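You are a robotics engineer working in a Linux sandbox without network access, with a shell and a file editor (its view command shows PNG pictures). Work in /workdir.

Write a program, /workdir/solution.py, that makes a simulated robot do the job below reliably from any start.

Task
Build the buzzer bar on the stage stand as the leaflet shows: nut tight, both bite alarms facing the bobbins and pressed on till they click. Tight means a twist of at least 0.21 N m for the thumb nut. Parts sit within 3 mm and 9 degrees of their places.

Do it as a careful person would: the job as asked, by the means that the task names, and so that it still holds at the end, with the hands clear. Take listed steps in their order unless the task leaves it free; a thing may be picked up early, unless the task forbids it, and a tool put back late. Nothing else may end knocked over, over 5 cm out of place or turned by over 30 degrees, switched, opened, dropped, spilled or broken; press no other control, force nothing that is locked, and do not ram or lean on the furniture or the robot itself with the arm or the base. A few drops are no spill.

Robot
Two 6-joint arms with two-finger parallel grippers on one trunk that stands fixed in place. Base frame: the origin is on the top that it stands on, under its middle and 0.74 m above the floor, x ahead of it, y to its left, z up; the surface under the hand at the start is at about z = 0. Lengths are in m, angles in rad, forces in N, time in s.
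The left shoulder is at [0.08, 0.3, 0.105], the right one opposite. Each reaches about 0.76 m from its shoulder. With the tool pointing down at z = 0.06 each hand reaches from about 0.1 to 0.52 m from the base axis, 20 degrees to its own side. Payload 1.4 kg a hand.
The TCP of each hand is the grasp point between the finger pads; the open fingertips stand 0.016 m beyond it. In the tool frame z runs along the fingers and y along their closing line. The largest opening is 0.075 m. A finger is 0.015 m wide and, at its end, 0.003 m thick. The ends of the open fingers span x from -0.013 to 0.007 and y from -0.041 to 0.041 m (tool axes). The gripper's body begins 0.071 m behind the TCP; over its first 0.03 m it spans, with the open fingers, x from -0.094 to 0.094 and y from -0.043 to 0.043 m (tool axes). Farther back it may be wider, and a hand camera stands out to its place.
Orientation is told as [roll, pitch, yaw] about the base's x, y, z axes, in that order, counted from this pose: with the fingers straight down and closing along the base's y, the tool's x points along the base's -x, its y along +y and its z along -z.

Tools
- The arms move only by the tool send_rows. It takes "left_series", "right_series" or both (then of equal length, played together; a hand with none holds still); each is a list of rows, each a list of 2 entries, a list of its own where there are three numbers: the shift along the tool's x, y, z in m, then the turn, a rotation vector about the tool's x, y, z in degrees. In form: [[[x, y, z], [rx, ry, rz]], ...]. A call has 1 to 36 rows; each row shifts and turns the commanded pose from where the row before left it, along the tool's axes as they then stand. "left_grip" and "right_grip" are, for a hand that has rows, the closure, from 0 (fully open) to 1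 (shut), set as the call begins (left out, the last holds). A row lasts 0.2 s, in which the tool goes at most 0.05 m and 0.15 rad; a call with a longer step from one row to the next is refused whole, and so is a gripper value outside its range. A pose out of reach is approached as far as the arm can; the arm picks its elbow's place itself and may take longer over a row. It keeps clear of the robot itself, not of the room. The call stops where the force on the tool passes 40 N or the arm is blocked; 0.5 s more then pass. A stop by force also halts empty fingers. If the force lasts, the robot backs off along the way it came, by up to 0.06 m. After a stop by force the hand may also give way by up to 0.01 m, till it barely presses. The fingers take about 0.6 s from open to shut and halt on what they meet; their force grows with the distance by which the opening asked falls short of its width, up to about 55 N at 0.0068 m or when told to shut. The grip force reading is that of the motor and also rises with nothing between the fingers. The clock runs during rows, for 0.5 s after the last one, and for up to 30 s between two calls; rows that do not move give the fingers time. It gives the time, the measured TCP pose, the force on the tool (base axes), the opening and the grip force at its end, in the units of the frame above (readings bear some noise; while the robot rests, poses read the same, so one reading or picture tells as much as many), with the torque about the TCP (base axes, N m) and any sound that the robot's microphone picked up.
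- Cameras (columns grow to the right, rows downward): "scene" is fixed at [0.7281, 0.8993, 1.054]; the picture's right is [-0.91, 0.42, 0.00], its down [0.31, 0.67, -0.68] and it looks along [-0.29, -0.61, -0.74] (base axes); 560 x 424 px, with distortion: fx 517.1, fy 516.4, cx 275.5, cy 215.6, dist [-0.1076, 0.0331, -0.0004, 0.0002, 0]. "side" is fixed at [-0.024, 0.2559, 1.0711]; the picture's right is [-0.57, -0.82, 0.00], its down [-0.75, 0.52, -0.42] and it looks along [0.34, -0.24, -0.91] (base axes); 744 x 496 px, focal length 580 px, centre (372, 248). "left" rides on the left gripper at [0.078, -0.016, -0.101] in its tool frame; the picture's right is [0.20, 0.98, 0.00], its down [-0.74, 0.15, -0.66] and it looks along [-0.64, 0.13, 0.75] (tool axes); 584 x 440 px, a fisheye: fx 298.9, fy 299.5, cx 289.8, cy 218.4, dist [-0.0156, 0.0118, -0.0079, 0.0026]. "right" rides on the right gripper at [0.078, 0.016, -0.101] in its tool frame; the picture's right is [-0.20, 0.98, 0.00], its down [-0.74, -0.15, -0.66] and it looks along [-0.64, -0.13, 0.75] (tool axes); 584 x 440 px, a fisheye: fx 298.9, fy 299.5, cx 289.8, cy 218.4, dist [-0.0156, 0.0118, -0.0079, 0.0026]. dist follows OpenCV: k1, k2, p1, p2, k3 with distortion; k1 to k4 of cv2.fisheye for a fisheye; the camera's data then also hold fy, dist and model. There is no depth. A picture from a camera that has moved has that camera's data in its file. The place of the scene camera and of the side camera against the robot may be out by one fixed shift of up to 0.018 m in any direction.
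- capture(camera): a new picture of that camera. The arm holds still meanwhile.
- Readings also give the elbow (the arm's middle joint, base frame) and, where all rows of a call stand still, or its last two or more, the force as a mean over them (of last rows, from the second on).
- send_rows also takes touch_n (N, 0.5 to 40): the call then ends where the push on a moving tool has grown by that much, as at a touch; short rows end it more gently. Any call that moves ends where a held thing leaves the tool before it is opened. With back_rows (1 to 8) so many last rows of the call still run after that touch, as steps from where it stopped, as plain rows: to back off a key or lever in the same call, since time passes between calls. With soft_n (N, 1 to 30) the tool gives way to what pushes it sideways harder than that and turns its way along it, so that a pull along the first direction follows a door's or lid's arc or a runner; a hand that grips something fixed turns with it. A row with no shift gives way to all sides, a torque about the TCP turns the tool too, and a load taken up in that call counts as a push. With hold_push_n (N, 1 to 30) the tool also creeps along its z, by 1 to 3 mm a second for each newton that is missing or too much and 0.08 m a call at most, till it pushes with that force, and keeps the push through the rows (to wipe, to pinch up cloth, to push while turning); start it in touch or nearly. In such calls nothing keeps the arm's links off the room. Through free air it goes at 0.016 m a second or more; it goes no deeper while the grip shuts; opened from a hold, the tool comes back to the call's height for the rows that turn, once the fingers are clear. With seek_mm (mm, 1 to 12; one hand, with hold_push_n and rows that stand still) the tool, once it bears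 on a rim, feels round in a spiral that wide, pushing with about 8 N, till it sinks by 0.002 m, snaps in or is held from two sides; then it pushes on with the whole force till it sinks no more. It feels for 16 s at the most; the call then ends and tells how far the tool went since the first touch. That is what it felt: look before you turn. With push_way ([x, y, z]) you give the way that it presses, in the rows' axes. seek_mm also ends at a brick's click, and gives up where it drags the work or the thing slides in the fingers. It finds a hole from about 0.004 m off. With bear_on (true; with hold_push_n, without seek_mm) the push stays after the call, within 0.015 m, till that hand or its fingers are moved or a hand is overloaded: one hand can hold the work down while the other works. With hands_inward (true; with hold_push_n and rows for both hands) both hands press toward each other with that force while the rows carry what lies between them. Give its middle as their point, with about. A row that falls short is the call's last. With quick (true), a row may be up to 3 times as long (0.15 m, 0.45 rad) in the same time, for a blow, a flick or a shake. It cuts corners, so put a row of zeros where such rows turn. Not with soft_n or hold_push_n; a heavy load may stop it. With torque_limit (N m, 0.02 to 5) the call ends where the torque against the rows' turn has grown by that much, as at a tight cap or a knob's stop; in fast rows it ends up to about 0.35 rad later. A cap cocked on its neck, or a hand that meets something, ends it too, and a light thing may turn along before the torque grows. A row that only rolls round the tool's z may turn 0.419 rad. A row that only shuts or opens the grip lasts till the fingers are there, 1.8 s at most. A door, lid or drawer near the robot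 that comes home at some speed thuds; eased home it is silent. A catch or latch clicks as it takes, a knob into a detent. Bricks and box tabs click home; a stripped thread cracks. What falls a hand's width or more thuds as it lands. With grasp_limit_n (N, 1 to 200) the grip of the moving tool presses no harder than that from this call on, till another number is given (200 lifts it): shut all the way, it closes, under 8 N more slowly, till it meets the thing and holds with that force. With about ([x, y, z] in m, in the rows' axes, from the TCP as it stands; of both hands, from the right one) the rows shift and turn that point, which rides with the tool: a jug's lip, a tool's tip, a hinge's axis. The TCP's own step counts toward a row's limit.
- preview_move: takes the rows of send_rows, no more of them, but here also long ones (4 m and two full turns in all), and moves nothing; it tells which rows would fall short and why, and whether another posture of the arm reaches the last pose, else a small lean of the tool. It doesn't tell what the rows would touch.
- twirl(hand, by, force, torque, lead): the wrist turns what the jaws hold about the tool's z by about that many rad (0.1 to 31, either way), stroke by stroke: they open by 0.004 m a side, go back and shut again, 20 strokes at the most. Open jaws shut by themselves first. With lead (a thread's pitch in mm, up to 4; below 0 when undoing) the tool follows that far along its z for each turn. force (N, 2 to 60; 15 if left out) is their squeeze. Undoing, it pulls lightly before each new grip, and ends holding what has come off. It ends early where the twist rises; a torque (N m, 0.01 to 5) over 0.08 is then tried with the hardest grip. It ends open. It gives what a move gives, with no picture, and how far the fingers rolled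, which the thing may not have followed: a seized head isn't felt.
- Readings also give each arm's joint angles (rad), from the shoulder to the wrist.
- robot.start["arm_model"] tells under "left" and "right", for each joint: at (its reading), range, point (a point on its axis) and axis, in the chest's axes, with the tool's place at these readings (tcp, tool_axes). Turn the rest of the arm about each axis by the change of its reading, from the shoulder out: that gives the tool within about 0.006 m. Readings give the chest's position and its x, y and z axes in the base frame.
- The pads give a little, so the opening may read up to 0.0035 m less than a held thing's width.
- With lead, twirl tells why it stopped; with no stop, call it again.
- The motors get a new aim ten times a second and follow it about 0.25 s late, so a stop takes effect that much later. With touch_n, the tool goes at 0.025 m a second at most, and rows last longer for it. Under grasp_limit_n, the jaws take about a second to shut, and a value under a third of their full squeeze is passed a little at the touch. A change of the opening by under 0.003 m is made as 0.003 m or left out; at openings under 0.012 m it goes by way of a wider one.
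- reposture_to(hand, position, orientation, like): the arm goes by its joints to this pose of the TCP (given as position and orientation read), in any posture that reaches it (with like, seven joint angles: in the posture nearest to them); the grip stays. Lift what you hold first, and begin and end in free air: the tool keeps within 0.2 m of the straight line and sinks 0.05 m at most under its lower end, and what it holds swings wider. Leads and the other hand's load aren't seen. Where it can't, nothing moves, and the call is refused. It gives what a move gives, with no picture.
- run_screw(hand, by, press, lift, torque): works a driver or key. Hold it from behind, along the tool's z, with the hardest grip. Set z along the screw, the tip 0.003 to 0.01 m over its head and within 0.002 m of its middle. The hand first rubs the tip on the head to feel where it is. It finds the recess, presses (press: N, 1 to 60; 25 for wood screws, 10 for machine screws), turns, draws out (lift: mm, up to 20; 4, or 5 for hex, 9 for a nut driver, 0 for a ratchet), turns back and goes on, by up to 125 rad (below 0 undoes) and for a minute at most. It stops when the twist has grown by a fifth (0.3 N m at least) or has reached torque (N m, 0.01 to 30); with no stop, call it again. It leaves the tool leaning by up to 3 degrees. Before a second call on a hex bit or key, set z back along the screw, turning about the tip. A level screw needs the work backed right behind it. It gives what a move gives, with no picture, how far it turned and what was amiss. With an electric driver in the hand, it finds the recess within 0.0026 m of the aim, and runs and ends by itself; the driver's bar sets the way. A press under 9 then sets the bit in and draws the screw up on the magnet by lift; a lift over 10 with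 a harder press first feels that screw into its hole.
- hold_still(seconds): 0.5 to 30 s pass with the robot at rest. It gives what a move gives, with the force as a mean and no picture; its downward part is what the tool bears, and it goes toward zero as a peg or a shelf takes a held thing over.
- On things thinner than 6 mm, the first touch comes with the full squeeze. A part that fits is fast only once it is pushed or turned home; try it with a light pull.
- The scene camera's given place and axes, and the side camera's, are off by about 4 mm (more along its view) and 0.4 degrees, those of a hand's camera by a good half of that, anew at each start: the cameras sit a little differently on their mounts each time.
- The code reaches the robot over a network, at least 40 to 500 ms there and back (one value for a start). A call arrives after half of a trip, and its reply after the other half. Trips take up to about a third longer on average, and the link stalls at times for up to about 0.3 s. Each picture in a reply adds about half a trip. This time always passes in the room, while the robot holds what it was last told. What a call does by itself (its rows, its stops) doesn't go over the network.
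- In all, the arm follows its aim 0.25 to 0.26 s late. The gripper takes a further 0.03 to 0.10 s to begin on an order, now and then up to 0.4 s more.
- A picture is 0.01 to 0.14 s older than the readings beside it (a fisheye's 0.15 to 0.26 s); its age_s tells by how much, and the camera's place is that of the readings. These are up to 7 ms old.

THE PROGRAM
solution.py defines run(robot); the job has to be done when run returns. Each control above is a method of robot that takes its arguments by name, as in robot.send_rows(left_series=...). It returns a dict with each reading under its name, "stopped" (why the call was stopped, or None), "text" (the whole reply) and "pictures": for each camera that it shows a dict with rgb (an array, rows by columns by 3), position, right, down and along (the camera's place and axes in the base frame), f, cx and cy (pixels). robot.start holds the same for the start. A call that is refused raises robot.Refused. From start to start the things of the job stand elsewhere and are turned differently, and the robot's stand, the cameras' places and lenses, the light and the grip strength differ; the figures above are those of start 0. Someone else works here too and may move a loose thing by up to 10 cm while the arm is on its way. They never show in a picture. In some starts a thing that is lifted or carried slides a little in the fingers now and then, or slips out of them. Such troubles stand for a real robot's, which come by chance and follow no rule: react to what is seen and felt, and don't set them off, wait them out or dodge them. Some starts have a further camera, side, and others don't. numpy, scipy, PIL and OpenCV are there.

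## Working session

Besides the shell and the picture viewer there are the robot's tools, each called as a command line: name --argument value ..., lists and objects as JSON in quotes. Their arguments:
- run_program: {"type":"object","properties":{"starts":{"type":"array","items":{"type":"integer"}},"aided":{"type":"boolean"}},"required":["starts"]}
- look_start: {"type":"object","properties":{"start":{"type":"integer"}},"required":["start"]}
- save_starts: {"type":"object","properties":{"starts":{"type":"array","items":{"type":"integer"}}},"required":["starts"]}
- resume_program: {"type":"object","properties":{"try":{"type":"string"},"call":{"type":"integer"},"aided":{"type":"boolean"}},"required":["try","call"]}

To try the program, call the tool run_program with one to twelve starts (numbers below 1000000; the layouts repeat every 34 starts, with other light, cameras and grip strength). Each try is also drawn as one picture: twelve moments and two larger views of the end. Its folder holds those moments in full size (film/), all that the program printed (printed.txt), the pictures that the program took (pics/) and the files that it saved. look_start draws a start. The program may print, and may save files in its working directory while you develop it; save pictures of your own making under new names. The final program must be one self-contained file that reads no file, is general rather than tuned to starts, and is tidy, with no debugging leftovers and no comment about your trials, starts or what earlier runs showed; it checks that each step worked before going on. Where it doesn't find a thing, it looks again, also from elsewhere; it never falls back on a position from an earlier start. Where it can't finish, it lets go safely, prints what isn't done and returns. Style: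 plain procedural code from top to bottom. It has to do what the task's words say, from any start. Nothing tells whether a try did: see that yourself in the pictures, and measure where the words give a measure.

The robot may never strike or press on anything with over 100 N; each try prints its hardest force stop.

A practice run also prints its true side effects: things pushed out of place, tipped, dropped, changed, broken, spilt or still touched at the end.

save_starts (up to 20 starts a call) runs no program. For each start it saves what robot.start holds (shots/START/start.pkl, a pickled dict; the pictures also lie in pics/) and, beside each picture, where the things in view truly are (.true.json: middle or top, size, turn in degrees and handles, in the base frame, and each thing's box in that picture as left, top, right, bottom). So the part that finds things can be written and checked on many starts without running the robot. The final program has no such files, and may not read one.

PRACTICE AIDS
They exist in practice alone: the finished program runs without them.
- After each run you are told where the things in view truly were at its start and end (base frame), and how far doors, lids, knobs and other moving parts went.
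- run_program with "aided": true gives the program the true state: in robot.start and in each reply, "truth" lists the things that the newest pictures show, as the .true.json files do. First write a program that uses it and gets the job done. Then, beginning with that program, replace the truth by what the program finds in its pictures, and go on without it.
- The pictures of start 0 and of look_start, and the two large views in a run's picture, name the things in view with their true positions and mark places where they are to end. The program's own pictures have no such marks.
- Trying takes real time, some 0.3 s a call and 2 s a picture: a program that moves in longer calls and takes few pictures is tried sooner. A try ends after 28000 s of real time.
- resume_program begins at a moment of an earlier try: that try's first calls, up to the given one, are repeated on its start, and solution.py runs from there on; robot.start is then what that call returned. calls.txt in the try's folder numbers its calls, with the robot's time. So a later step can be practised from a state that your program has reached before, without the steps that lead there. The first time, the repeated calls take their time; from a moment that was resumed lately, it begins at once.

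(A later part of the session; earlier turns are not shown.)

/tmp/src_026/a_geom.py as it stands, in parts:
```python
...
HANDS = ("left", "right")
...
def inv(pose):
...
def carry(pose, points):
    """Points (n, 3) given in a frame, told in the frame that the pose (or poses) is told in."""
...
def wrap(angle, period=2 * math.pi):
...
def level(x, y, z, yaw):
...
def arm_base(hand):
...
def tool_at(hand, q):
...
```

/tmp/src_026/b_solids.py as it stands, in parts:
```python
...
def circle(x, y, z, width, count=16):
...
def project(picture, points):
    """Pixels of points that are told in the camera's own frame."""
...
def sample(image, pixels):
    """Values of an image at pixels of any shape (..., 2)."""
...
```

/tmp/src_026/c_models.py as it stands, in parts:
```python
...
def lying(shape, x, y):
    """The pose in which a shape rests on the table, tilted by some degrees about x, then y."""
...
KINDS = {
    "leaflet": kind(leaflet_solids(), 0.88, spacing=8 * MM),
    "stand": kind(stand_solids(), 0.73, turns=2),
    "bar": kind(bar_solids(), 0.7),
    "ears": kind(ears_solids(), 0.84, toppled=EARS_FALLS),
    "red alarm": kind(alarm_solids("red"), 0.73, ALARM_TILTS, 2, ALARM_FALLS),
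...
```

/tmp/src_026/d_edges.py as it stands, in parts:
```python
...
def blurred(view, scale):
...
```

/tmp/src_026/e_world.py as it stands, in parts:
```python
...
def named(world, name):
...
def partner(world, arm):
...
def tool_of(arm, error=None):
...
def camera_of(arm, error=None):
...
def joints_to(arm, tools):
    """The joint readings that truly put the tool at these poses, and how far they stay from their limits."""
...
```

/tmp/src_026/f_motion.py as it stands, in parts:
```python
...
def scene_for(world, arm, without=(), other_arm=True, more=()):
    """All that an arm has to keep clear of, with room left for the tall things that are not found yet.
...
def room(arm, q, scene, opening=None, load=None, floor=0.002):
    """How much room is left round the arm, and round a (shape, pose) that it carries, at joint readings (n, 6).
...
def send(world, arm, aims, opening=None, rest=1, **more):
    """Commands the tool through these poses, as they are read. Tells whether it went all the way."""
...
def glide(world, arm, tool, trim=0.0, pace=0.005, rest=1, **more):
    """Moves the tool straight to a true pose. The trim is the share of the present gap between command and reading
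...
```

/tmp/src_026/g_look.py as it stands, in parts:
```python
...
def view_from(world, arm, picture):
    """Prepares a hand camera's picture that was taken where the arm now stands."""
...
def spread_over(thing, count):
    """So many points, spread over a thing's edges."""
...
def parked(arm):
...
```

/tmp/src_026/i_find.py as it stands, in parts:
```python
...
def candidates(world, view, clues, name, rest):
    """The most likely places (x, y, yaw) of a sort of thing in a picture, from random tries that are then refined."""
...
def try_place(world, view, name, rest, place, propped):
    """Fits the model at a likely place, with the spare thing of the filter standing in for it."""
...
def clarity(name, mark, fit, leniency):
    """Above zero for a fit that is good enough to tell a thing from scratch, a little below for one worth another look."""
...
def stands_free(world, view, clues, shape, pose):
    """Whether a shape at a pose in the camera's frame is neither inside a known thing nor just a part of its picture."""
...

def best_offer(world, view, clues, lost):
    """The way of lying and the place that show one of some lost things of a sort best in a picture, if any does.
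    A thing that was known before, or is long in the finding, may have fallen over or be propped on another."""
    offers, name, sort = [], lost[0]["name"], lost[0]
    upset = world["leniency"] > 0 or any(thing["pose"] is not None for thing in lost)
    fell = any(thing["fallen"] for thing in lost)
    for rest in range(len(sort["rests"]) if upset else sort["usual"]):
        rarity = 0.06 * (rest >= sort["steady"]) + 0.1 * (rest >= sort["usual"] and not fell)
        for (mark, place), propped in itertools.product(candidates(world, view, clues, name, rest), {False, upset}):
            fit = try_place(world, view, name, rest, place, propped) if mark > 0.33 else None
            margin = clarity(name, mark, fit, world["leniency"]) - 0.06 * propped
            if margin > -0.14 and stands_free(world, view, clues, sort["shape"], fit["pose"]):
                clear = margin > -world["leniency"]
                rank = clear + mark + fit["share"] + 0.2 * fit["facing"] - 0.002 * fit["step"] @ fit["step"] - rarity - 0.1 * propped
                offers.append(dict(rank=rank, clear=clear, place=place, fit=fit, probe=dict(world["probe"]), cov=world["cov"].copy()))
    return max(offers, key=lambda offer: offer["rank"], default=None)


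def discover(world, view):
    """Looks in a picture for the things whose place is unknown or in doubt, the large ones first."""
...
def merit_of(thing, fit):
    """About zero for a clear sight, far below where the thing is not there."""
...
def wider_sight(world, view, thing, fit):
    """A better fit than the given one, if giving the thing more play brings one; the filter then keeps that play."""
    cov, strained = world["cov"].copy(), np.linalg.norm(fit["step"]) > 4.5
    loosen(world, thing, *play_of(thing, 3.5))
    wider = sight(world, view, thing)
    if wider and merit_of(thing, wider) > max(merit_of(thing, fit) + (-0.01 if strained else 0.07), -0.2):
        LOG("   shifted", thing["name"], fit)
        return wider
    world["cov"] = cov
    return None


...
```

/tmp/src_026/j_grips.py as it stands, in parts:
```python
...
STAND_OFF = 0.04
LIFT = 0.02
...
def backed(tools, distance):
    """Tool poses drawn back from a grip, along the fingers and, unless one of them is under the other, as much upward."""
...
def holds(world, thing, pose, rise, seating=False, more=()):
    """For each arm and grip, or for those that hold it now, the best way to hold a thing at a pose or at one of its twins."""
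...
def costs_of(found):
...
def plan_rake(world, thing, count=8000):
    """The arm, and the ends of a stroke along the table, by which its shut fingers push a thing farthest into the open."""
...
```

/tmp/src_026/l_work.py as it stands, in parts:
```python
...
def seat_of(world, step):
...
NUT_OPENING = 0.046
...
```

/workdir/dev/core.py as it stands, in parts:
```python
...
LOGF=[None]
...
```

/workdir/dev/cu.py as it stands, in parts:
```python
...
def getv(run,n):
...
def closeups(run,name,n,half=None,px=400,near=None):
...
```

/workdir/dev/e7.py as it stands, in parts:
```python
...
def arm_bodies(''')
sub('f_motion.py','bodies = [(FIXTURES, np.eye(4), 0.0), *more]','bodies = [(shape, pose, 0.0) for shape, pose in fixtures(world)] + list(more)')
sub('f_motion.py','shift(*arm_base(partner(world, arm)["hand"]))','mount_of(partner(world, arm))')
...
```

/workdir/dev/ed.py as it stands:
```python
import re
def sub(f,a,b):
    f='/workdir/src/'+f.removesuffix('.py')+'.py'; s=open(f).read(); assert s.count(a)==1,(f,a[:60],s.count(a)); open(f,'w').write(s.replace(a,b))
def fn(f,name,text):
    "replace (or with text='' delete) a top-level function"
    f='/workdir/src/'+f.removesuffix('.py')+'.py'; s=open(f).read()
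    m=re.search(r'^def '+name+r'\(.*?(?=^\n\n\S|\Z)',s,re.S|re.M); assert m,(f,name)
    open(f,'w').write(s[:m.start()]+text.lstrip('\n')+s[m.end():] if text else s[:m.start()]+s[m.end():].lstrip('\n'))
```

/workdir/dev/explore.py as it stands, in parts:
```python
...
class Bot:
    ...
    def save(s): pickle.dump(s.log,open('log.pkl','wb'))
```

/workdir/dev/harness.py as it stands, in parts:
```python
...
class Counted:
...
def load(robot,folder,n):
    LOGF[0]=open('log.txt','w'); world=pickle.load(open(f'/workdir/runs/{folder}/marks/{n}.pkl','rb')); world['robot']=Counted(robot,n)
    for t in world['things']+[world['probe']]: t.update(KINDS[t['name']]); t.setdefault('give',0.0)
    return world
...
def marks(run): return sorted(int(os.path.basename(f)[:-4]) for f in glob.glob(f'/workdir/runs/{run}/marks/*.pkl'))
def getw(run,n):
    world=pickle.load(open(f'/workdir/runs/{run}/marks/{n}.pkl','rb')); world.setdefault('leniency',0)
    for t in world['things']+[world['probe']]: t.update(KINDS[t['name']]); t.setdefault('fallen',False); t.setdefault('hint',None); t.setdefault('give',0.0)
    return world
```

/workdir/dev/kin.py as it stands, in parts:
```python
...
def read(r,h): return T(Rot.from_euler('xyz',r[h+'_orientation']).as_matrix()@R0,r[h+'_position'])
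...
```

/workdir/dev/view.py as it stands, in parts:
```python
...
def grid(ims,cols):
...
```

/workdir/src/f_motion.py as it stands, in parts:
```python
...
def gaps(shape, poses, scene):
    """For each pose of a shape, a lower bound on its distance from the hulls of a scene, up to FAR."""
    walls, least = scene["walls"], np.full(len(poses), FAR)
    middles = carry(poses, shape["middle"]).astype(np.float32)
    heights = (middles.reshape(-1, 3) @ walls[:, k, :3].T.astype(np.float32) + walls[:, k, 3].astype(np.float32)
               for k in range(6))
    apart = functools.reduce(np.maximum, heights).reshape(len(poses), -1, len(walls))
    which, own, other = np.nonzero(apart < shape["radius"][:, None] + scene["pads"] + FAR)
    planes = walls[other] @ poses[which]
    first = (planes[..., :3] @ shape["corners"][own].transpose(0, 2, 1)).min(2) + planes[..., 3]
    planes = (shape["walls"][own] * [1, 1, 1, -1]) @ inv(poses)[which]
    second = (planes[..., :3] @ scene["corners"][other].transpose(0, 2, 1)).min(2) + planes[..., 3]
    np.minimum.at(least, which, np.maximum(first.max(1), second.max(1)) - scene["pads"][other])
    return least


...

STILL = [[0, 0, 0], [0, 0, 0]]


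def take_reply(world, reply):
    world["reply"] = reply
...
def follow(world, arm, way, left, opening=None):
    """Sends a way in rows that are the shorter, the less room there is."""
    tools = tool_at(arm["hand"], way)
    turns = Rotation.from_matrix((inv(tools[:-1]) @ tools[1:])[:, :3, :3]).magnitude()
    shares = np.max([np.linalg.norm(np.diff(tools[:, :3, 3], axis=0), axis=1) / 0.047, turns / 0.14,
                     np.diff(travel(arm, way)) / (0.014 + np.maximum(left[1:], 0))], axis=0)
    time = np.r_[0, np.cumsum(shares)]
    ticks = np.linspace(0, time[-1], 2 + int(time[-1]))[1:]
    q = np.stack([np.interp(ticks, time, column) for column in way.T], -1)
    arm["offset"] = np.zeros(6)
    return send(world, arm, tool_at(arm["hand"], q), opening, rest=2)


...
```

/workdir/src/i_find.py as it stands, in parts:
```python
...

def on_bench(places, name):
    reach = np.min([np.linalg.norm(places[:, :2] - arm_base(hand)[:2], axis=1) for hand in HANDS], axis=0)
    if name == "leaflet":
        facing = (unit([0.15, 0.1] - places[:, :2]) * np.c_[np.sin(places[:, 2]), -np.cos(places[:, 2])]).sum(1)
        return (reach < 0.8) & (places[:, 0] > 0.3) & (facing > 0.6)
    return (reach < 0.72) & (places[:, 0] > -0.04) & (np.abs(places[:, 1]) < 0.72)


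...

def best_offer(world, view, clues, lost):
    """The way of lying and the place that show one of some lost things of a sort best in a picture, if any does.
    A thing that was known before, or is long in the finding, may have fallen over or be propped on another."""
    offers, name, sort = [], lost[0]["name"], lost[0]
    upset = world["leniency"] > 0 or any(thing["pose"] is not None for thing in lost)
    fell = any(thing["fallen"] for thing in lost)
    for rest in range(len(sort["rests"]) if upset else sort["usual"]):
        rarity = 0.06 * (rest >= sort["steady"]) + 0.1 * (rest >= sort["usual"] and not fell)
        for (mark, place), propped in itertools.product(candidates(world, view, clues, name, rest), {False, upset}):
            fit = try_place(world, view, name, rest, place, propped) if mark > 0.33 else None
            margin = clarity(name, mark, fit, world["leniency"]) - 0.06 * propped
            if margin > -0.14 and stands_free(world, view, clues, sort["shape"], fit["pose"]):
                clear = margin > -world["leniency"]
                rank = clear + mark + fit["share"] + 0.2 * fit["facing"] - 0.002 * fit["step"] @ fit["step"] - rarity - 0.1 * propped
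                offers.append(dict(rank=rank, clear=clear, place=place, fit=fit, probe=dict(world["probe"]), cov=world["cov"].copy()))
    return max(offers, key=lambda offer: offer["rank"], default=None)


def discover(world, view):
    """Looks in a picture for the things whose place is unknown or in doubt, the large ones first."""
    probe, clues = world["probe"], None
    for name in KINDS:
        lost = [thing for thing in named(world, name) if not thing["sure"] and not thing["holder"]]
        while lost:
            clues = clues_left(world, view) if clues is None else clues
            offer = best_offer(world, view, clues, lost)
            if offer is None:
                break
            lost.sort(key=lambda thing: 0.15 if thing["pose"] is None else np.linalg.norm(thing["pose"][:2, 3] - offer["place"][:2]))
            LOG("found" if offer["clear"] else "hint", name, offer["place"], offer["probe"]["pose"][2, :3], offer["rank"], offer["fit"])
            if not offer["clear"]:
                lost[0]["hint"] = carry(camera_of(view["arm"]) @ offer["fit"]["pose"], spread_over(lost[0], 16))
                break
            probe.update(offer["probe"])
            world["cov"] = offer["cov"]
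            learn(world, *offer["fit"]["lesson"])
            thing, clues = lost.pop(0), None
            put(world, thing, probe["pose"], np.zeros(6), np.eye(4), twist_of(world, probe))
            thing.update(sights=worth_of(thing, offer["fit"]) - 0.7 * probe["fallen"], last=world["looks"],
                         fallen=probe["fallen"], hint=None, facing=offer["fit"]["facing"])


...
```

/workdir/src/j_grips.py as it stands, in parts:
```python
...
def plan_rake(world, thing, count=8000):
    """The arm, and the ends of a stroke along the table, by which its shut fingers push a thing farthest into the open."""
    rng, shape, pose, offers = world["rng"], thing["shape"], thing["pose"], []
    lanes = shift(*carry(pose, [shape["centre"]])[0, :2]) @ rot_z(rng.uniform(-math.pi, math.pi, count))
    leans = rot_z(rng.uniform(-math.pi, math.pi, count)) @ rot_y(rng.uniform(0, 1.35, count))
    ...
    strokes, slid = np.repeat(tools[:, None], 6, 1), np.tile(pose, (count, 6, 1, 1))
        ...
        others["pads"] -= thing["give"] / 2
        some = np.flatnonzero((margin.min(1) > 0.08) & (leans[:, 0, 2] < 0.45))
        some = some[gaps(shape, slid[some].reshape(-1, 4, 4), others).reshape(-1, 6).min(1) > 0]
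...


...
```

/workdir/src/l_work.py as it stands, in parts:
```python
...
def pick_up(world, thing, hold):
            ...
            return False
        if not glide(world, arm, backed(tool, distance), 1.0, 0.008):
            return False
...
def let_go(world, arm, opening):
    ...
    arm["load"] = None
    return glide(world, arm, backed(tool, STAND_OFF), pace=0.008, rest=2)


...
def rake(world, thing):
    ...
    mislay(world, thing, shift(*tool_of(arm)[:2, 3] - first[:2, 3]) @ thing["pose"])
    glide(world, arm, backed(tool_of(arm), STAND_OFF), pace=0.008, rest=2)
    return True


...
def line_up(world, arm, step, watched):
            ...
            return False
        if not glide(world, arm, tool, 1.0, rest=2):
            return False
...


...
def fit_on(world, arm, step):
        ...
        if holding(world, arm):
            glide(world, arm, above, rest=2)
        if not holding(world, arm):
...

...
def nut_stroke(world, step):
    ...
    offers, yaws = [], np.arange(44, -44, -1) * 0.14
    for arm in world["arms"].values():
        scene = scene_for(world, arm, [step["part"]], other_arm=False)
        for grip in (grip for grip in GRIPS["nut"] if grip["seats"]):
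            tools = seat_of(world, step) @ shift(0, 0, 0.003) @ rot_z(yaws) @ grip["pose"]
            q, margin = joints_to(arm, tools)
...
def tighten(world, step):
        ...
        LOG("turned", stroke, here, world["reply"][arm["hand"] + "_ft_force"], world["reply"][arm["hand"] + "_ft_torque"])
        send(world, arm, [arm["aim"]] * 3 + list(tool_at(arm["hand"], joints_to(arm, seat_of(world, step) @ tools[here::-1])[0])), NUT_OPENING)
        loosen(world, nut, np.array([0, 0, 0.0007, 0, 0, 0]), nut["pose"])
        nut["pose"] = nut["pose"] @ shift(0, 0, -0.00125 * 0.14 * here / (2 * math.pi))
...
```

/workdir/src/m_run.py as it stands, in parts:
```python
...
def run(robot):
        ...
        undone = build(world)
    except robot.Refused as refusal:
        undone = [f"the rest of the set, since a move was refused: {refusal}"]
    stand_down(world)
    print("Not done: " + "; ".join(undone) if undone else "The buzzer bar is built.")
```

```bash
cd /workdir; n=$(grep -n "HALT" runs/026_start143/log.txt | head -1 | cut -d: -f1); sed -n $((n-42)),$((n+14))p runs/026_start143/log.txt | grep -v "seen \(peg\|leaf\|red\|blue\|stand\|ears\|nut\|bar\)" | cut -c1-200; grep -c HALT runs/02[56]*/log.txt | tr '\n' ' '; grep -h HALT runs/02[56]*/log.txt | grep -v "torque\|twist" | cut -c1-150 | sort | uniq -c | sort -rn | head -20
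```

```text
lower -2.000 [ 0.522 -0.063  0.585  1.156 -1.342  1.281] [2.1, -2.1, 4.8]
look 24 left
   seen arm True 1.000 80.856 -0.086 0.713 {sha=0.51 agr=0.31 col=0.00 see=1.00 bar=0.93 len=275 step=2.6}
SITS bar True [0.212 0.118 0.649] [ 0.019 -0.156  0.013]
look 25 right
   seen arm True 0.856 22.003 0.204 0.658 {sha=0.74 agr=0.98 col=0.00 see=0.72 bar=0.98 len=87 step=1.4}
SEATED bar True [ 0.085 -0.021  0.83 ] [ 4.005  0.192 -0.144]
MARK step nut 64 110.900 look 25
go right 0.426
PICK nut left 0.073 0.051 0.000 [-0.003  0.     0.019  0.     2.705  0.   ] [ 0.419 -0.107  0.019]
go left 0.422
look 26 left
   seen arm True 0.885 81.733 -0.082 0.770 {sha=0.53 agr=0.22 col=0.00 see=0.97 bar=0.60 len=179 step=3.0}
look 27 left
   seen arm True 0.529 68.641 -0.106 0.807 {sha=0.46 agr=0.51 col=0.00 see=0.87 bar=0.68 len=170 step=3.4}
at grip [-0.827 -0.16   0.135  1.999 -5.638  4.832] [-3.3, 4.2, -0.1]
closed 28.900 29.400 31.900
look 28 left
   seen arm True 0.423 58.147 -0.099 0.843 {sha=0.45 agr=0.62 col=0.00 see=0.54 bar=0.79 len=135 step=3.2}
FIT nut 0.239
go left 0.422
HALT stopped in row 5 (left hand): the held thing left the tool; the commanded pose is now the measured one [] [3.8, -2.2, 2.8]
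LOST nut
go left 0.177
look 29 left
   seen arm True 0.702 40.963 0.190 0.631 {sha=0.73 agr=0.82 col=0.00 see=0.75 bar=0.87 len=158 step=2.4}
   unclear nut False 9.198 -0.924 {sha=0.13 agr=-0.88 col=0.00 see=0.60 bar=1.00 len=89 step=1.3}
   vague nut False 0.698 40.387 -0.846 9.198 {sha=0.20 agr=-0.81 col=0.00 see=0.46 bar=0.79 len=48 step=4.2}
found nut [ 0.483 -0.069  2.61 ] [0. 1. 0.] 2.358 {sha=0.89 agr=0.64 col=0.00 see=1.00 bar=1.00 len=104 step=0.3}
runs/025_start157/log.txt:2 runs/025_start158/log.txt:2 runs/025_start159/log.txt:1 runs/025_start160/log.txt:1 runs/025_start161/log.txt:1 runs/025_start162/log.txt:5 runs/025_start163/log.txt:2 runs/025_start164/log.txt:1 runs/025_start165/log.txt:2 runs/025_start166/log.txt:1 runs/025_start167/log.txt:1 runs/025_start169/log.txt:1 runs/026_start136/log.txt:3 runs/026_start137/log.txt:3 runs/026_start138/log.txt:1 runs/026_start139/log.txt:2 runs/026_start140/log.txt:1 runs/026_start141/log.txt:1 runs/026_start142/log.txt:2 runs/026_start143/log.txt:3 runs/026_start144/log.txt:2 runs/026_start145/log.txt:2 runs/026_start146/log.txt:1 runs/026_start147/log.txt:1       1 HALT stopped in row 7 (left hand): the held thing left the tool; the commanded pose is now the measured one [] [0.7, -0.3, 0.7]
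      1 HALT stopped in row 6 (left hand): the held thing left the tool; the commanded pose is now the measured one [] [5.0, -3.6, -0.2]
      1 HALT stopped in row 5 (right hand): the held thing left the tool; the commanded pose is now the measured one [] [-0.3, -0.4, -0.3]
      1 HALT stopped in row 5 (left hand): the held thing left the tool; the commanded pose is now the measured one [] [3.8, -2.2, 2.8]
      1 HALT stopped in row 5 (left hand): the held thing left the tool; the commanded pose is now the measured one [] [1.4, -2.5, 1.7]
      1 HALT stopped in row 4 (right hand): the held thing left the tool; the commanded pose is now the measured one [] [-3.3, 1.0, -2.1]
      1 HALT stopped in row 4 (right hand): the force on the tool passed its limit at 50 N (the readings are from after the stop); the commanded pose is now t
      1 HALT stopped in row 4 (left hand): the held thing left the tool; the commanded pose is now the measured one [] [0.3, -0.9, -0.1]
      1 HALT stopped in row 4 (left hand): the held thing left the tool; the commanded pose is now the measured one [] [-1.7, 1.6, -0.8]
      1 HALT stopped in row 23 (right hand): the held thing left the tool; the commanded pose is now the measured one [] [-0.7, -0.6, -0.8]
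      1 HALT stopped in row 20 (right hand): the held thing left the tool; the commanded pose is now the measured one [] [-4.3, -4.3, -5.1]
      1 HALT stopped in row 12 (left hand): the held thing left the tool; the commanded pose is now the measured one [] [-0.4, 1.0, -1.0]
      1 HALT None ['row 1 (row 1: joint 4 at its end (1 is at the shoulder); short by 0.01 m and 0.035 rad)'] [2.6, 0.2, 1.4]
      1 HALT None ["row 1 (row 1: the arm can't take that pose from this posture; short by 0.0 m and 0.052 rad)"] [2.1, -1.6, 0.6]
      1 HALT None ["row 1 (row 1: the arm can't take that pose from this posture; short by 0.0 m and 0.052 rad)"] [0.2, 0.4, 0.4]
      1 HALT None ["row 1 (row 1: the arm can't take that pose from this posture; short by 0.0 m and 0.052 rad)"] [-2.5, 2.0, -2.5]
```

```bash
cd /workdir; n=$(grep -n "HALT.*50 N" runs/026_start143/log.txt | head -1 | cut -d: -f1); sed -n $((n-62)),$((n+25))p runs/026_start143/log.txt | grep -v "seen \(peg\|leaf\|red\|blue\|stand\|ears\|nut\|bar\)" | cut -c1-200; cd dev; python3 cu.py 026_start143 arm 52 53 54 55 -n 330
```

```text
look 50 left
   seen arm True 0.952 99.116 -0.031 0.890 {sha=0.58 agr=0.26 col=0.00 see=0.91 bar=1.00 len=340 step=1.3}
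   seen arm True 0.923 50.254 0.228 0.757 {sha=0.77 agr=0.87 col=0.00 see=0.79 bar=1.00 len=179 step=2.8}
NUT [-0.048 -0.163  0.266  1.437  1.504 -0.001]
MARK step arm 182 404.800 look 50
go left 0.388
PICK arm right 0.136 0.040 0.000 [ 0.     0.006  0.019  1.927  1.927 -0.516] [0.511 0.016 0.02 ]
go right 0.472
look 51 right
   seen arm True 1.000 102.855 0.125 1.292 {sha=0.66 agr=0.75 col=0.00 see=1.00 bar=1.00 len=421 step=3.9}
   shifted bar {sha=0.61 agr=0.43 col=0.00 see=0.37 bar=0.94 len=279 step=3.6}
   shifted ears {sha=0.74 agr=0.44 col=0.00 see=0.91 bar=1.00 len=1283 step=4.5}
look 52 right
   seen arm True 1.000 102.552 0.116 1.120 {sha=0.66 agr=0.73 col=0.00 see=1.00 bar=1.00 len=435 step=3.9}
at grip [0.442 0.206 0.347 2.301 2.999 0.951] [-1.9, -0.9, -1.3]
closed 25.000 25.600 31.500
look 53 right
   seen arm True 0.875 101.814 0.071 2.214 {sha=0.61 agr=0.67 col=0.00 see=0.79 bar=1.00 len=381 step=0.9}
PUT arm [ 0.226 -0.066  0.   ]
go right 0.697
look 54 right
   shifted arm {sha=0.55 agr=0.44 col=0.00 see=0.79 bar=1.00 len=371 step=0.8}
   seen arm True 0.875 102.708 0.103 15.741 {sha=0.64 agr=0.89 col=0.00 see=0.92 bar=1.00 len=294 step=2.4}
   unclear peg block True 7.726 -0.171 {sha=0.57 agr=0.11 col=0.00 see=0.66 bar=1.00 len=273 step=0.2}
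HALT stopped in row 4 (right hand): the force on the tool passed its limit at 50 N (the readings are from after the stop); the commanded pose is now the measured one [] [-3.2, 1.1, 17.0]
down [ -0.475   1.082  10.552  37.219 -22.918 -12.344] [-3.2, 1.1, 17.0]
look 55 right
   seen arm True 1.000 70.160 -0.045 3.689 {sha=0.51 agr=0.59 col=0.00 see=1.00 bar=1.00 len=349 step=1.6}
   unclear peg block True 7.629 -0.132 {sha=0.62 agr=0.00 col=0.00 see=0.66 bar=1.00 len=260 step=0.4}
   seen arm True 0.913 23.689 0.113 0.683 {sha=0.65 agr=0.94 col=0.00 see=0.76 bar=0.83 len=86 step=3.0}
   vague peg block False 0.775 97.458 -0.138 7.592 {sha=0.62 agr=0.00 col=0.00 see=0.67 bar=1.00 len=268 step=0.4}
hint peg block [ 0.527  0.356 -1.384] [0. 0. 1.] 1.223 {sha=0.60 agr=0.81 col=0.00 see=1.00 bar=0.91 len=148 step=1.0}
go right 0.689
PICK arm left 0.057 0.048 0.000 [-0.    -0.003  0.018 -2.082  2.082  0.274] [ 0.226 -0.061  0.018]
go left 0.395
look 56 left
   seen arm True 1.000 136.415 0.131 4.292 {sha=0.67 agr=0.74 col=0.00 see=1.00 bar=1.00 len=608 step=1.9}
```

View /workdir/pics/a.png

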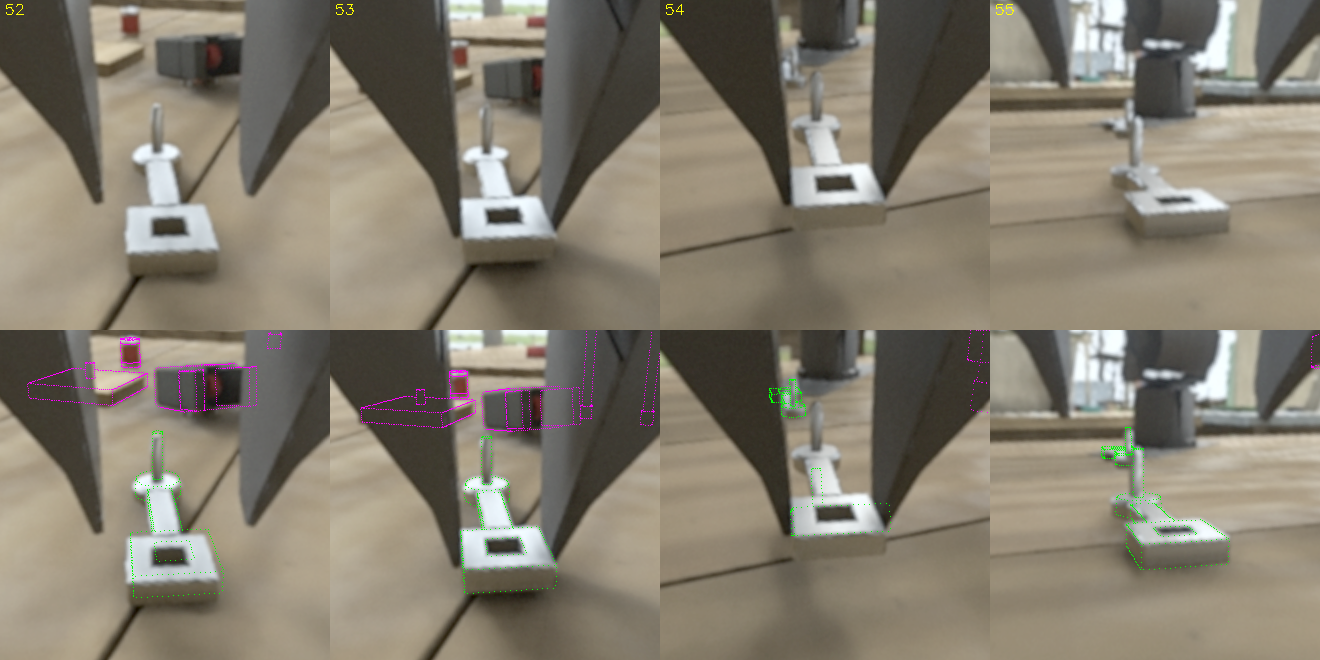

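```bash
cd /workdir; python3 - <<'E'
import re,glob
clear={'bar':.7,'ears':.84,'red alarm':.73,'blue alarm':.73,'nut':.85,'red bobbin':.7,'blue bobbin':.7,'arm':.57}
rows=[];tab=0;n=0
for f in sorted(glob.glob('runs/02[056]_*/log.txt')):
    L=open(f).read().split('\n'); held=None; pick=None; look=0
    for i,l in enumerate(L):
        m=re.match(r'PICK ([a-z ]+?) (left|right)',l)
        if m: pick=m[1]; held=None
        if l.startswith('closed'): held=pick
        if l.startswith(('down','SEATED','LOST')): held=None
        m=re.match(r'look (\d+) (\w+)',l)
        if m: look=m[1]; n+=1
        m=re.match(r'   shifted ([a-z ]+) \{sha=(\S+) agr=(\S+) col=(\S+) .*len=(\S+) step=(\S+)\}',l)
        if m and m[1]==held:
            w=re.search(r' (\S+) (\S+) \{sha=(\S+) agr=(\S+) .*len=(\S+) step=(\S+)\}',L[i+1])
            m0=float(m[2])-clear[held]+0.15*(min(float(m[3]),.7)-.5)+min(float(m[4]),0)
            rows.append((float(w[6]),f[5:17],look,held,round(m0,2),round(float(w[1])-m0,2),m[6],m[5],w[5],w[2]))
        elif m: tab+=1
print(n,len(rows),tab)
for r in sorted(rows)[::-1][:48]: print(*r)
E
```

```text
5432 68 481
8.2 026_start143 96 ears -0.64 0.68 4.1 780 744 13.424
4.7 020_start115 54 arm -0.09 -0.01 5.1 371 362 4.236
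4.5 026_start142 53 arm 0.25 0.06 4.5 170 190 1.855
4.4 026_start142 56 arm 0.13 0.05 5.0 204 205 3.394
4.4 025_start159 50 arm -0.12 0.08 4.1 247 224 5.402
4.4 020_start119 149 blue bobbin 0.03 0.0 5.5 193 201 2.435
4.2 026_start144 138 blue bobbin -0.26 0.09 0.7 298 268 12.374
4.0 020_start119 88 ears -0.15 0.27 4.3 885 827 15.388
3.9 020_start114 116 blue alarm -0.23 0.25 5.2 606 565 13.037
3.7 026_start143 67 arm 0.17 0.02 5.6 571 646 16.016
3.6 026_start140 52 arm 0.25 0.01 5.0 323 322 12.758
3.5 026_start145 119 red alarm -0.36 0.5 2.8 596 609 13.534
3.3 026_start141 146 blue alarm -0.27 0.26 5.9 558 670 13.381
3.0 026_start141 58 nut -0.15 0.15 3.0 112 110 2.171
2.9 026_start143 78 arm -0.14 0.27 1.6 317 344 3.234
2.8 025_start166 96 red alarm -0.56 0.72 2.2 789 780 12.095
2.8 025_start164 55 arm -0.1 0.16 1.7 373 293 11.882
2.8 025_start164 21 red alarm -0.1 0.29 4.2 216 236 17.656
2.7 026_start144 139 blue bobbin 0.1 0.09 5.4 149 141 8.531
2.6 026_start146 67 ears -0.08 0.21 4.0 781 859 18.069
2.5 025_start158 162 blue bobbin 0.15 0.1 1.0 271 122 11.980
2.4 026_start143 54 arm -0.03 0.13 0.8 371 294 15.741
2.3 026_start146 115 blue alarm 0.11 -0.0 5.2 567 571 12.035
2.3 025_start163 14 arm 0.02 0.07 1.6 388 308 12.127
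2.3 025_start158 113 red alarm -0.19 0.07 3.8 289 276 7.310
2.3 020_start116 45 arm 0.21 0.02 5.0 243 244 7.013
2.0 020_start116 121 red bobbin -0.08 0.24 1.2 278 204 12.251
1.9 020_start114 131 blue alarm -0.5 0.6 1.8 706 721 11.845
1.9 020_start111 86 red alarm 0.04 -0.01 6.2 503 521 11.440
1.8 025_start169 55 arm -0.29 0.09 1.4 315 362 15.693
1.7 025_start169 54 arm -0.13 0.11 1.8 380 299 14.960
1.7 025_start159 133 blue bobbin -0.23 0.21 1.0 274 146 11.946
1.7 025_start158 166 blue bobbin 0.13 0.05 5.5 114 111 7.661
1.7 020_start114 67 ears -0.08 0.22 2.6 841 906 17.673
1.5 025_start159 135 blue bobbin -0.06 0.1 1.7 175 274 12.104
1.5 020_start119 65 arm 0.17 0.01 4.7 573 578 15.496
1.5 020_start112 74 ears -0.29 0.34 5.7 785 738 12.085
1.4 026_start144 146 blue bobbin 0.08 0.06 4.6 138 188 8.214
1.4 026_start144 142 blue bobbin -0.23 0.16 1.4 300 151 13.714
1.4 020_start116 44 arm -0.19 0.02 4.9 306 302 5.621
1.3 026_start144 149 blue bobbin -0.33 0.28 1.7 322 153 13.597
1.3 026_start143 97 ears 0.06 0.01 5.5 747 746 12.268
1.3 026_start140 69 ears -0.23 0.31 7.3 972 884 14.597
1.2 026_start142 99 blue alarm 0.03 0.01 5.8 539 537 12.021
1.1 026_start137 139 blue bobbin -0.16 0.15 1.6 86 85 6.410
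1.1 026_start136 84 ears 0.13 0.0 5.6 857 857 17.115
1.1 020_start119 124 blue alarm -0.18 0.14 3.2 216 260 8.882
1.0 026_start143 20 bar 0.04 0.0 4.7 902 904 13.600
```

```bash
cd /workdir/dev; python3 - <<'E'
from cu import *
R=[closeups(r,nm,n,None,230) for r,nm,n in [('026_start144','blue bobbin',137),('026_start144','blue bobbin',138),('026_start144','blue bobbin',142),('026_start144','blue bobbin',149),('025_start158','blue bobbin',162),('025_start159','blue bobbin',133),('025_start159','blue bobbin',135),('020_start116','red bobbin',121),('025_start164','arm',55),('025_start163','arm',14),('025_start169','arm',54),('025_start169','arm',55)]]
V.save(V.grid([r[0] for r in R[:6]]+[r[1] for r in R[:6]]+[r[0] for r in R[6:]]+[r[1] for r in R[6:]],6))
E
```

```text
(no output)
```

View /workdir/pics/a.png

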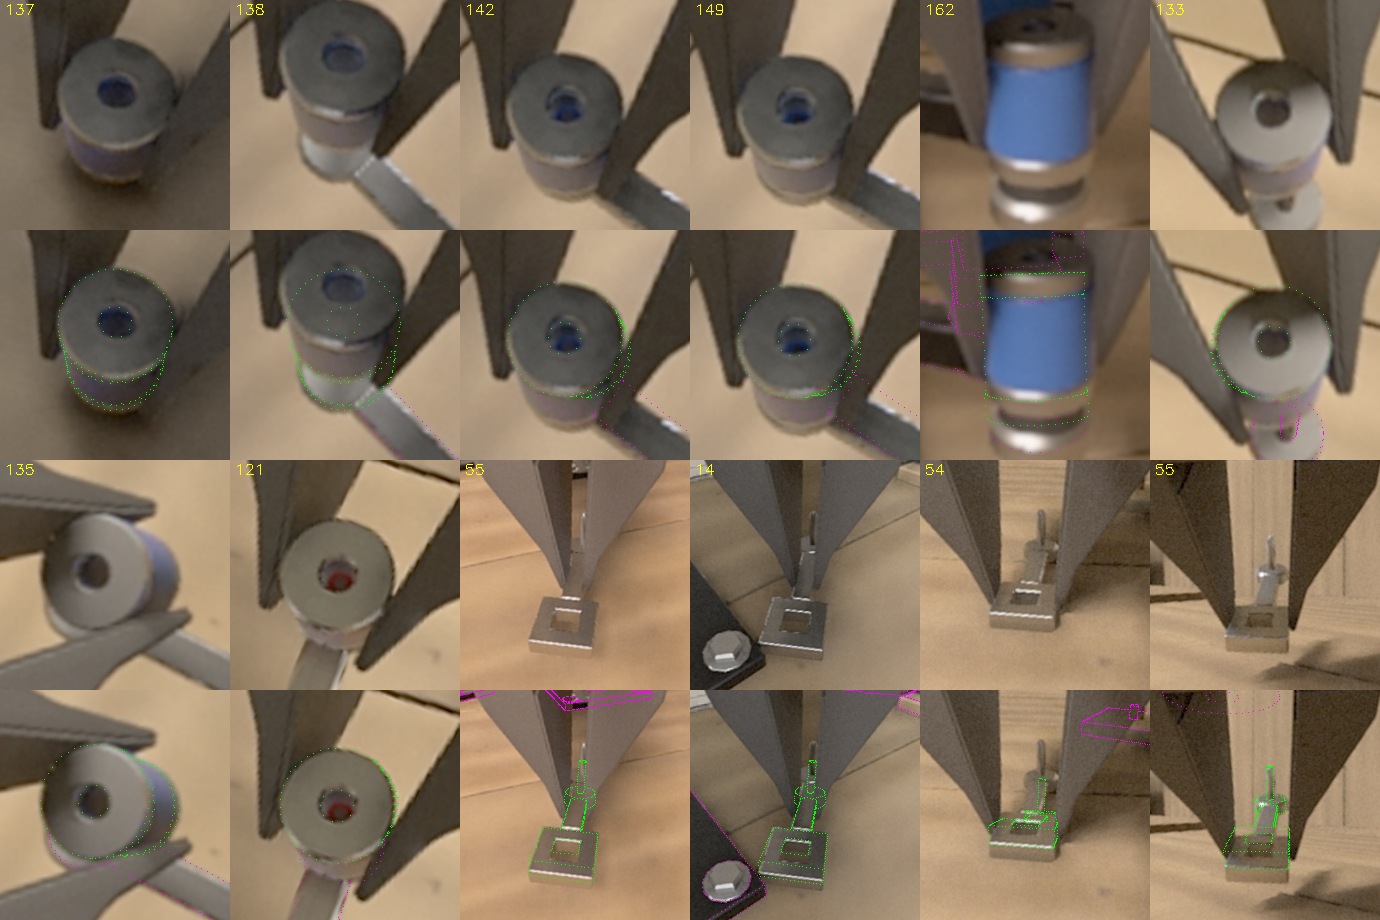

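```bash
cd /workdir/dev; python3 - <<'E'
from ed import *
sub('f_motion','.reshape(len(poses), -1, len(walls))','.reshape(middles.shape[:2] + (len(walls),))')
sub('f_motion','STILL = [[0, 0, 0], [0, 0, 0]]\n','''STILL = [[0, 0, 0], [0, 0, 0]]
# Still rows before a picture, after a quick move and after a slow one: the hand goes on sinking when the motors have stopped.
SETTLE, SETTLE_SLOW = 7, 3
''')
sub('f_motion','opening, rest=2)','opening, rest=SETTLE)')
sub('l_work','if not glide(world, arm, backed(tool, distance), 1.0, 0.008):','if not glide(world, arm, backed(tool, distance), 1.0, 0.008, SETTLE_SLOW):')
sub('l_work','return glide(world, arm, backed(tool, STAND_OFF), pace=0.008, rest=2)','return glide(world, arm, backed(tool, STAND_OFF), pace=0.008, rest=SETTLE_SLOW)')
sub('l_work','    glide(world, arm, backed(tool_of(arm), STAND_OFF), pace=0.008, rest=2)','    glide(world, arm, backed(tool_of(arm), STAND_OFF), pace=0.008)')
sub('l_work','glide(world, arm, tool, 1.0, rest=2)','glide(world, arm, tool, 1.0, rest=SETTLE_SLOW)')
sub('l_work','glide(world, arm, above, rest=2)','glide(world, arm, above, rest=SETTLE_SLOW)')
sub('i_find','''    if wider and merit_of(thing, wider) > max(merit_of(thing, fit) + (-0.01 if strained else 0.07), -0.2):
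''','''    fuller = wider and wider["share"] * wider["length"] > (0.9 if strained else 1.1) * fit["share"] * fit["length"]
    if fuller and merit_of(thing, wider) > max(merit_of(thing, fit) + (-0.01 if strained else 0.07), -0.2):
''')
sub('i_find','''def best_offer(''','''def table_round(view, clues, shape, pose):
    """Whether the ground round a shape at a pose in the camera's frame has the table's colour, as far as it shows."""
    camera = camera_of(view["arm"])
    points = carry(camera @ pose, shape["points"])[:, :2]
    middle = (points.min(0) + points.max(0)) / 2
    ring = circle(*middle, 0, 2 * np.linalg.norm(points - middle, axis=1).max() + 0.024, 48)
    pixels = project(view["picture"], carry(inv(camera), ring))
    tone = sample(blurred(view, 1.5), pixels)[(sample(clues[0], pixels) != 0) & (sample(view["free"], pixels) > 1)]
    return (np.abs(tone[:, 1]) < 0.1 * (tone[:, 0] + 0.1)).sum() >= 0.45 * len(tone)


def backing(world, name, rest, place, eye):
    """From how many other viewpoints, up to two, there were hints of a thing lying just so."""
    eyes = [eye]
    for hint in world["hints"]:
        if (hint["name"], hint["rest"]) == (name, rest) and np.linalg.norm(np.array(eyes) - hint["eye"], axis=1).min() > 0.1:
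            turned = wrap(hint["place"][2] - place[2], 2 * math.pi / KINDS[name]["turns"])
            eyes += [hint["eye"]] * bool(np.linalg.norm(hint["place"][:2] - place[:2]) < 0.02 and abs(turned) < 0.3)
    return min(len(eyes) - 1, 2)


def best_offer(''')
sub('i_find','''    offers, name, sort = [], lost[0]["name"], lost[0]
''','''    offers, name, sort, eye = [], lost[0]["name"], lost[0], camera_of(view["arm"])[:3, 3]
''')
sub('i_find','''            if margin > -0.14 and stands_free(world, view, clues, sort["shape"], fit["pose"]):
                clear = margin > -world["leniency"]
                rank = clear + mark + fit["share"] + 0.2 * fit["facing"] - 0.002 * fit["step"] @ fit["step"] - rarity - 0.1 * propped
                offers.append(dict(rank=rank, clear=clear, place=place, fit=fit, probe=dict(world["probe"]), cov=world["cov"].copy()))
''','''            if margin < -0.14 or not stands_free(world, view, clues, sort["shape"], fit["pose"]):
                continue
            if name == "leaflet" or table_round(view, clues, sort["shape"], fit["pose"]):
                clear = margin > -min(world["leniency"] + 0.045 * backing(world, name, rest, place, eye), 0.14 if fit["whole"] else 0.09)
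                rank = clear + mark + fit["share"] + 0.2 * fit["facing"] - 0.002 * fit["step"] @ fit["step"] - rarity - 0.1 * propped
                offers.append(dict(name=name, rest=rest, place=place, eye=eye, rank=rank, clear=clear, fit=fit,
                                   probe=dict(world["probe"]), cov=world["cov"].copy()))
''')
E
grep -n "def clarity" -A12 ../src/i_find.py
```

```text
161:def clarity(name, mark, fit, leniency):
162-    """Above zero for a fit that is good enough to tell a thing from scratch, a little below for one worth another look."""
163-    sort = KINDS[name]
164-    if fit is None or fit["seen"] < 0.45 or fit["length"] < 30:
165-        return -1.0
166-    if fit["colour"] < 0.2 and np.isin(sort["shape"]["paint"], (RED, BLUE)).any():
167-        return -1.0
168-    margin = fit["share"] - sort["clear"] + 0.3 * min(mark - 0.55, 0.2) + 0.3 * min(fit["agreement"] - 0.5, 0)
169-    whole = fit["seen"] > 0.65 - 2 * leniency and fit["bare"] > 0.55 - 2 * leniency and fit["length"] > sort["least"]
170-    return margin if whole else min(margin, -0.1)
171-
172-
173-def stands_free(world, view, clues, shape, pose):
```

```bash
cd /workdir/dev; python3 - <<'E'
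from ed import *
fn('i_find','best_offer','''
def best_offer(world, view, clues, lost):
    """The way of lying and the place that show one of some lost things of a sort best in a picture, if any does.
    A thing that was known before, or is long in the finding, may have fallen over or be propped on another."""
    offers, name, sort, eye = [], lost[0]["name"], lost[0], camera_of(view["arm"])[:3, 3]
    upset = world["leniency"] > 0 or any(thing["pose"] is not None for thing in lost)
    fell = any(thing["fallen"] for thing in lost)
    for rest in range(len(sort["rests"]) if upset else sort["usual"]):
        rarity = 0.06 * (rest >= sort["steady"]) + 0.1 * (rest >= sort["usual"] and not fell)
        for (mark, place), propped in itertools.product(candidates(world, view, clues, name, rest), {False, upset}):
            fit = try_place(world, view, name, rest, place, propped) if mark > 0.33 else None
            leniency = min(world["leniency"] + 0.045 * backing(world, name, rest, place, eye), 0.095)
            margin = clarity(name, mark, fit, leniency) - 0.06 * propped
            if margin < -0.14 or not stands_free(world, view, clues, sort["shape"], fit["pose"]):
                continue
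            if name == "leaflet" or table_round(view, clues, sort["shape"], fit["pose"]):
                clear = margin > -leniency
                rank = clear + mark + fit["share"] + 0.2 * fit["facing"] - 0.002 * fit["step"] @ fit["step"] - rarity - 0.1 * propped
                offers.append(dict(name=name, rest=rest, place=place, eye=eye, rank=rank, clear=clear, fit=fit,
                                   probe=dict(world["probe"]), cov=world["cov"].copy()))
    return max(offers, key=lambda offer: offer["rank"], default=None)
''')
sub('i_find','''spread_over(lost[0], 16))
''','''spread_over(lost[0], 16))
                world["hints"].append({key: offer[key] for key in ("name", "rest", "place", "eye")})
''')
sub('e_world','''    for arm in world["arms"].values():
        arm["checks"] = 0
''','''    for arm in world["arms"].values():
        arm["checks"] = 0
    world["hints"] = []
''')
sub('j_grips','''    for arm in world["arms"].values():
        q, margin = joints_to(arm, strokes)
''','''    reach = reach_to(carry(slid, [shape["centre"]])[..., 0, :])
    inward = (leans[:, 0, 2] < 0.45) & (reach[:, -1] < np.maximum(reach[:, 0], 0.5))
    for arm in world["arms"].values():
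        q, margin = joints_to(arm, strokes)
''')
sub('j_grips','(margin.min(1) > 0.08) & (leans[:, 0, 2] < 0.45))','(margin.min(1) > 0.08) & fair)')
sub('j_grips','inward = (','fair = (')
sub('j_grips','farthest into the open."""','farthest into the open,\n    without pushing it out of easy reach."""')
sub('i_find','''def on_bench(places, name):
    reach = np.min([np.linalg.norm(places[:, :2] - arm_base(hand)[:2], axis=1) for hand in HANDS], axis=0)
''','''def reach_to(places):
    """How far places on the table are from the nearer shoulder."""
    return np.min([np.linalg.norm(places[..., :2] - arm_base(hand)[:2], axis=-1) for hand in HANDS], axis=0)


def on_bench(places, name):
    reach = reach_to(places)
''')
sub('m_run','''    except robot.Refused as refusal:
        undone = [f"the rest of the set, since a move was refused: {refusal}"]
''','''    except (robot.Refused, ValueError, IndexError) as trouble:
        undone = [f"the rest of the set, since a move was refused or could not be planned: {trouble}"]
''')
s=open('harness.py').read()
s=s.replace("world.setdefault('leniency',0)","world.setdefault('leniency',0); world.setdefault('hints',[])").replace("world['robot']=Counted(robot,n)","world['robot']=Counted(robot,n); world.setdefault('hints',[])")
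open('harness.py','w').write(s)
E
cat devtail.txt; cat > t1.py <<'E'
from harness import *
LOGF[0]=sys.stdout
run='026_start143'; M=marks(run); w=getw(run,M[0]); steps=w['steps']
for k,step in enumerate(steps[1:],1):
    t=step['part']; built=[(e['part']['shape'],e['nominal'],0.0) for e in steps[:k]]; t0=time.time()
    print(t['name'],[costs_of(holds(w,t,t['pose'],LIFT,more=m)).min() for m in ((),built)],round(time.time()-t0,1))
w=getw(run,395); t=named(w,'red alarm')[0]
t['pose']=level(0.633,0.228,0,-2.043)@lying(t['shape'],0,90)
for k in range(2):
    r=plan_rake(w,t); print(r and (r[0]['hand'],r[1][:3,3],r[2][:3,3]))
t['pose']=level(0.73,0.228,0,-2.043)@lying(t['shape'],0,90); print(plan_rake(w,t))
print(room(w['arms']['left'],np.zeros((0,6)),scene_for(w,w['arms']['left'])))
E
python3 t1.py
```

```text
# ---- development logging
import faulthandler, os, pickle, time
np.set_printoptions(precision=3, suppress=True, linewidth=170)
LOGF = [None]
def tilt_of(pose): return math.acos(np.clip(pose[2, 2], -1, 1))
def _fmt(a):
    if isinstance(a,dict) and 'share' in a: return '{'+' '.join(f'{k[:3]}={a[k]:.2f}' for k in('share','agreement','colour','seen','bare') if k in a)+f" len={a['length']:.0f} step={np.linalg.norm(a['step']):.1f}"+'}'
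    return f'{a:.3f}' if isinstance(a,(float,np.floating)) else str(a)
def LOG(*a): print(*map(_fmt,a),file=LOGF[0],flush=True)
class Counted:
    def __init__(s,robot,n=0): s.r=robot; s.n=n; s.start=robot.start; s.Refused=robot.Refused; s.truth=None
    def __getattr__(s,k):
        f=getattr(s.r,k)
        def g(**a):
            s.n+=1; r=f(**a); s.truth=r.get('truth') or s.truth
            if r.get('heard'): LOG('HEARD',s.n,r['heard'])
            return r
        return g
def LOGVIEW(world,view):
    arm=view['arm']; os.makedirs('views',exist_ok=True); R=world['robot']
    S=[(t['name'],pose_of(world,t),t['sure'],t['last']==world['looks']) for t in world['things'] if t['pose'] is not None]
    pic=dict(view['picture']); pic['rgb']=cv2.imencode('.png',pic['rgb'])[1]
    pickle.dump(dict(pic=pic,C=camera_of(arm),things=S,truth=R.truth,n=R.n,t=world['reply'].get('t'),hand=arm['hand'],tool=tool_of(arm),opening=arm['opening']),open(f"views/{world['looks']:03d}.pkl",'wb'))
def MARK(world,name):
    R=world['robot']; os.makedirs('marks',exist_ok=True); LOG('MARK',name,R.n,world['reply'].get('t'),'look',world['looks'])
    strip=lambda t:{k:t.pop(k) for k in list(t) if k in('shape','rests') or isinstance(k,tuple)}
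    kept=[strip(t) for t in world['things']+[world['probe']]]
    pickle.dump(dict(world,robot=None,reply={k:v for k,v in world['reply'].items() if k!='pictures'}),open(f'marks/{R.n}.pkl','wb'))
    for t,k in zip(world['things']+[world['probe']],kept): t.update(k)
_do_step,_run=do_step,run
def do_step(world,step,steps):
    world['steps']=steps; MARK(world,'step '+step['part']['name']); done=_do_step(world,step,steps)
    if not done: MARK(world,'FAILED')
    return done
def run(robot):
    faulthandler.dump_traceback_later(4200,exit=True); LOGF[0]=open('log.txt','w'); _run(Counted(robot)); LOG('END cpu',time.process_time())
nut [np.float64(0.09336150501275163), np.float64(0.09336150501275163)] 0.3
arm [np.float64(0.33582196383562524), np.float64(0.33582196383562524)] 0.5
arm [np.float64(0.47160079397386395), np.float64(0.47160079397386395)] 1.4
ears [np.float64(0.28159400225495856), np.float64(0.28159400225495856)] 2.6
ears [np.float64(0.2893431163871131), np.float64(0.2893431163871131)] 1.6
red alarm [np.float64(1.5919892591285165), np.float64(1.5919892591285165)] 0.3
blue alarm [np.float64(0.3490840103574331), np.float64(0.3490840103574331)] 4.1
red bobbin [np.float64(0.18512955467564388), np.float64(0.18512955467564388)] 0.1
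blue bobbin [np.float64(0.07410223085104138), np.float64(0.1281315418905086)] 0.7
('left', array([0.62 , 0.255, 0.018]), array([0.59 , 0.142, 0.018]))
('left', array([0.634, 0.25 , 0.018]), array([0.581, 0.149, 0.018]))
None
[]
```

```bash
cd /workdir/dev; python3 - <<'E'
from ed import *
sub('l_work','''        send(world, arm, [arm["aim"]] * 3 + list(tool_at(arm["hand"], joints_to(arm, seat_of(world, step) @ tools[here::-1])[0])), NUT_OPENING)
''','''        back = tool_at(arm["hand"], joints_to(arm, seat_of(world, step) @ tools[here::-1])[0])
        send(world, arm, [arm["aim"]] * 3 + list(back), NUT_OPENING, SETTLE_SLOW)
''')
E
python3 build.py log; (timeout 400 python3 dry.py 1 2>&1 | tail -5 | cut -c1-300) & cat > t1.py <<'E'
from cu import *
LOGF[0]=sys.stdout
run='026_start147'; M=marks(run); hints=[]
for n in (4,12,14,16,28,31,36):
    d=getv(run,n); w=getw(run,M[0]); arm=w['arms'][d['hand']]; arm['opening']=d['opening']; partner(w,arm)['q']=parked(partner(w,arm)); w['hints']=hints
    w['leniency']=0.0 if n<14 else 0.01 if n<20 else 0.06
    t=max(named(w,'arm'),key=lambda t:t['pose'][1,3]); t.update(pose=None,sure=False)
    view=view_from(w,arm,d['pic']); print(n); discover(w,view)
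E
python3 t1.py; wait
```

```text
2563 lines; unused: [] twice: set() longest 147
4
hint arm [ 0.646 -0.212 -2.895] [0. 0. 1.] 1.168 {sha=0.58 agr=0.31 col=0.00 see=1.00 bar=1.00 len=150 step=1.3}
12
hint arm [ 0.636 -0.206 -3.009] [0. 0. 1.] 1.034 {sha=0.58 agr=0.16 col=0.00 see=1.00 bar=1.00 len=164 step=1.9}
14
found arm [ 0.638 -0.211 -3.073] [0. 0. 1.] 2.184 {sha=0.45 agr=0.58 col=0.00 see=1.00 bar=1.00 len=439 step=1.8}
16
28
found arm [0.079 0.658 0.052] [-0.998  0.07  -0.001] 2.079 {sha=0.50 agr=0.69 col=0.00 see=0.92 bar=1.00 len=332 step=3.1}
31
36
hint arm [0.027 0.642 3.148] [ 0.998  0.07  -0.001] 1.002 {sha=0.47 agr=0.89 col=0.00 see=1.00 bar=1.00 len=397 step=4.2}
1 79s rows 1677 picks 12 noroute 0 noplan 0 failed [] watch [0.6  0.24 0.3  0.3  0.17 0.11 0.32 0.3  0.15 0.17]
```

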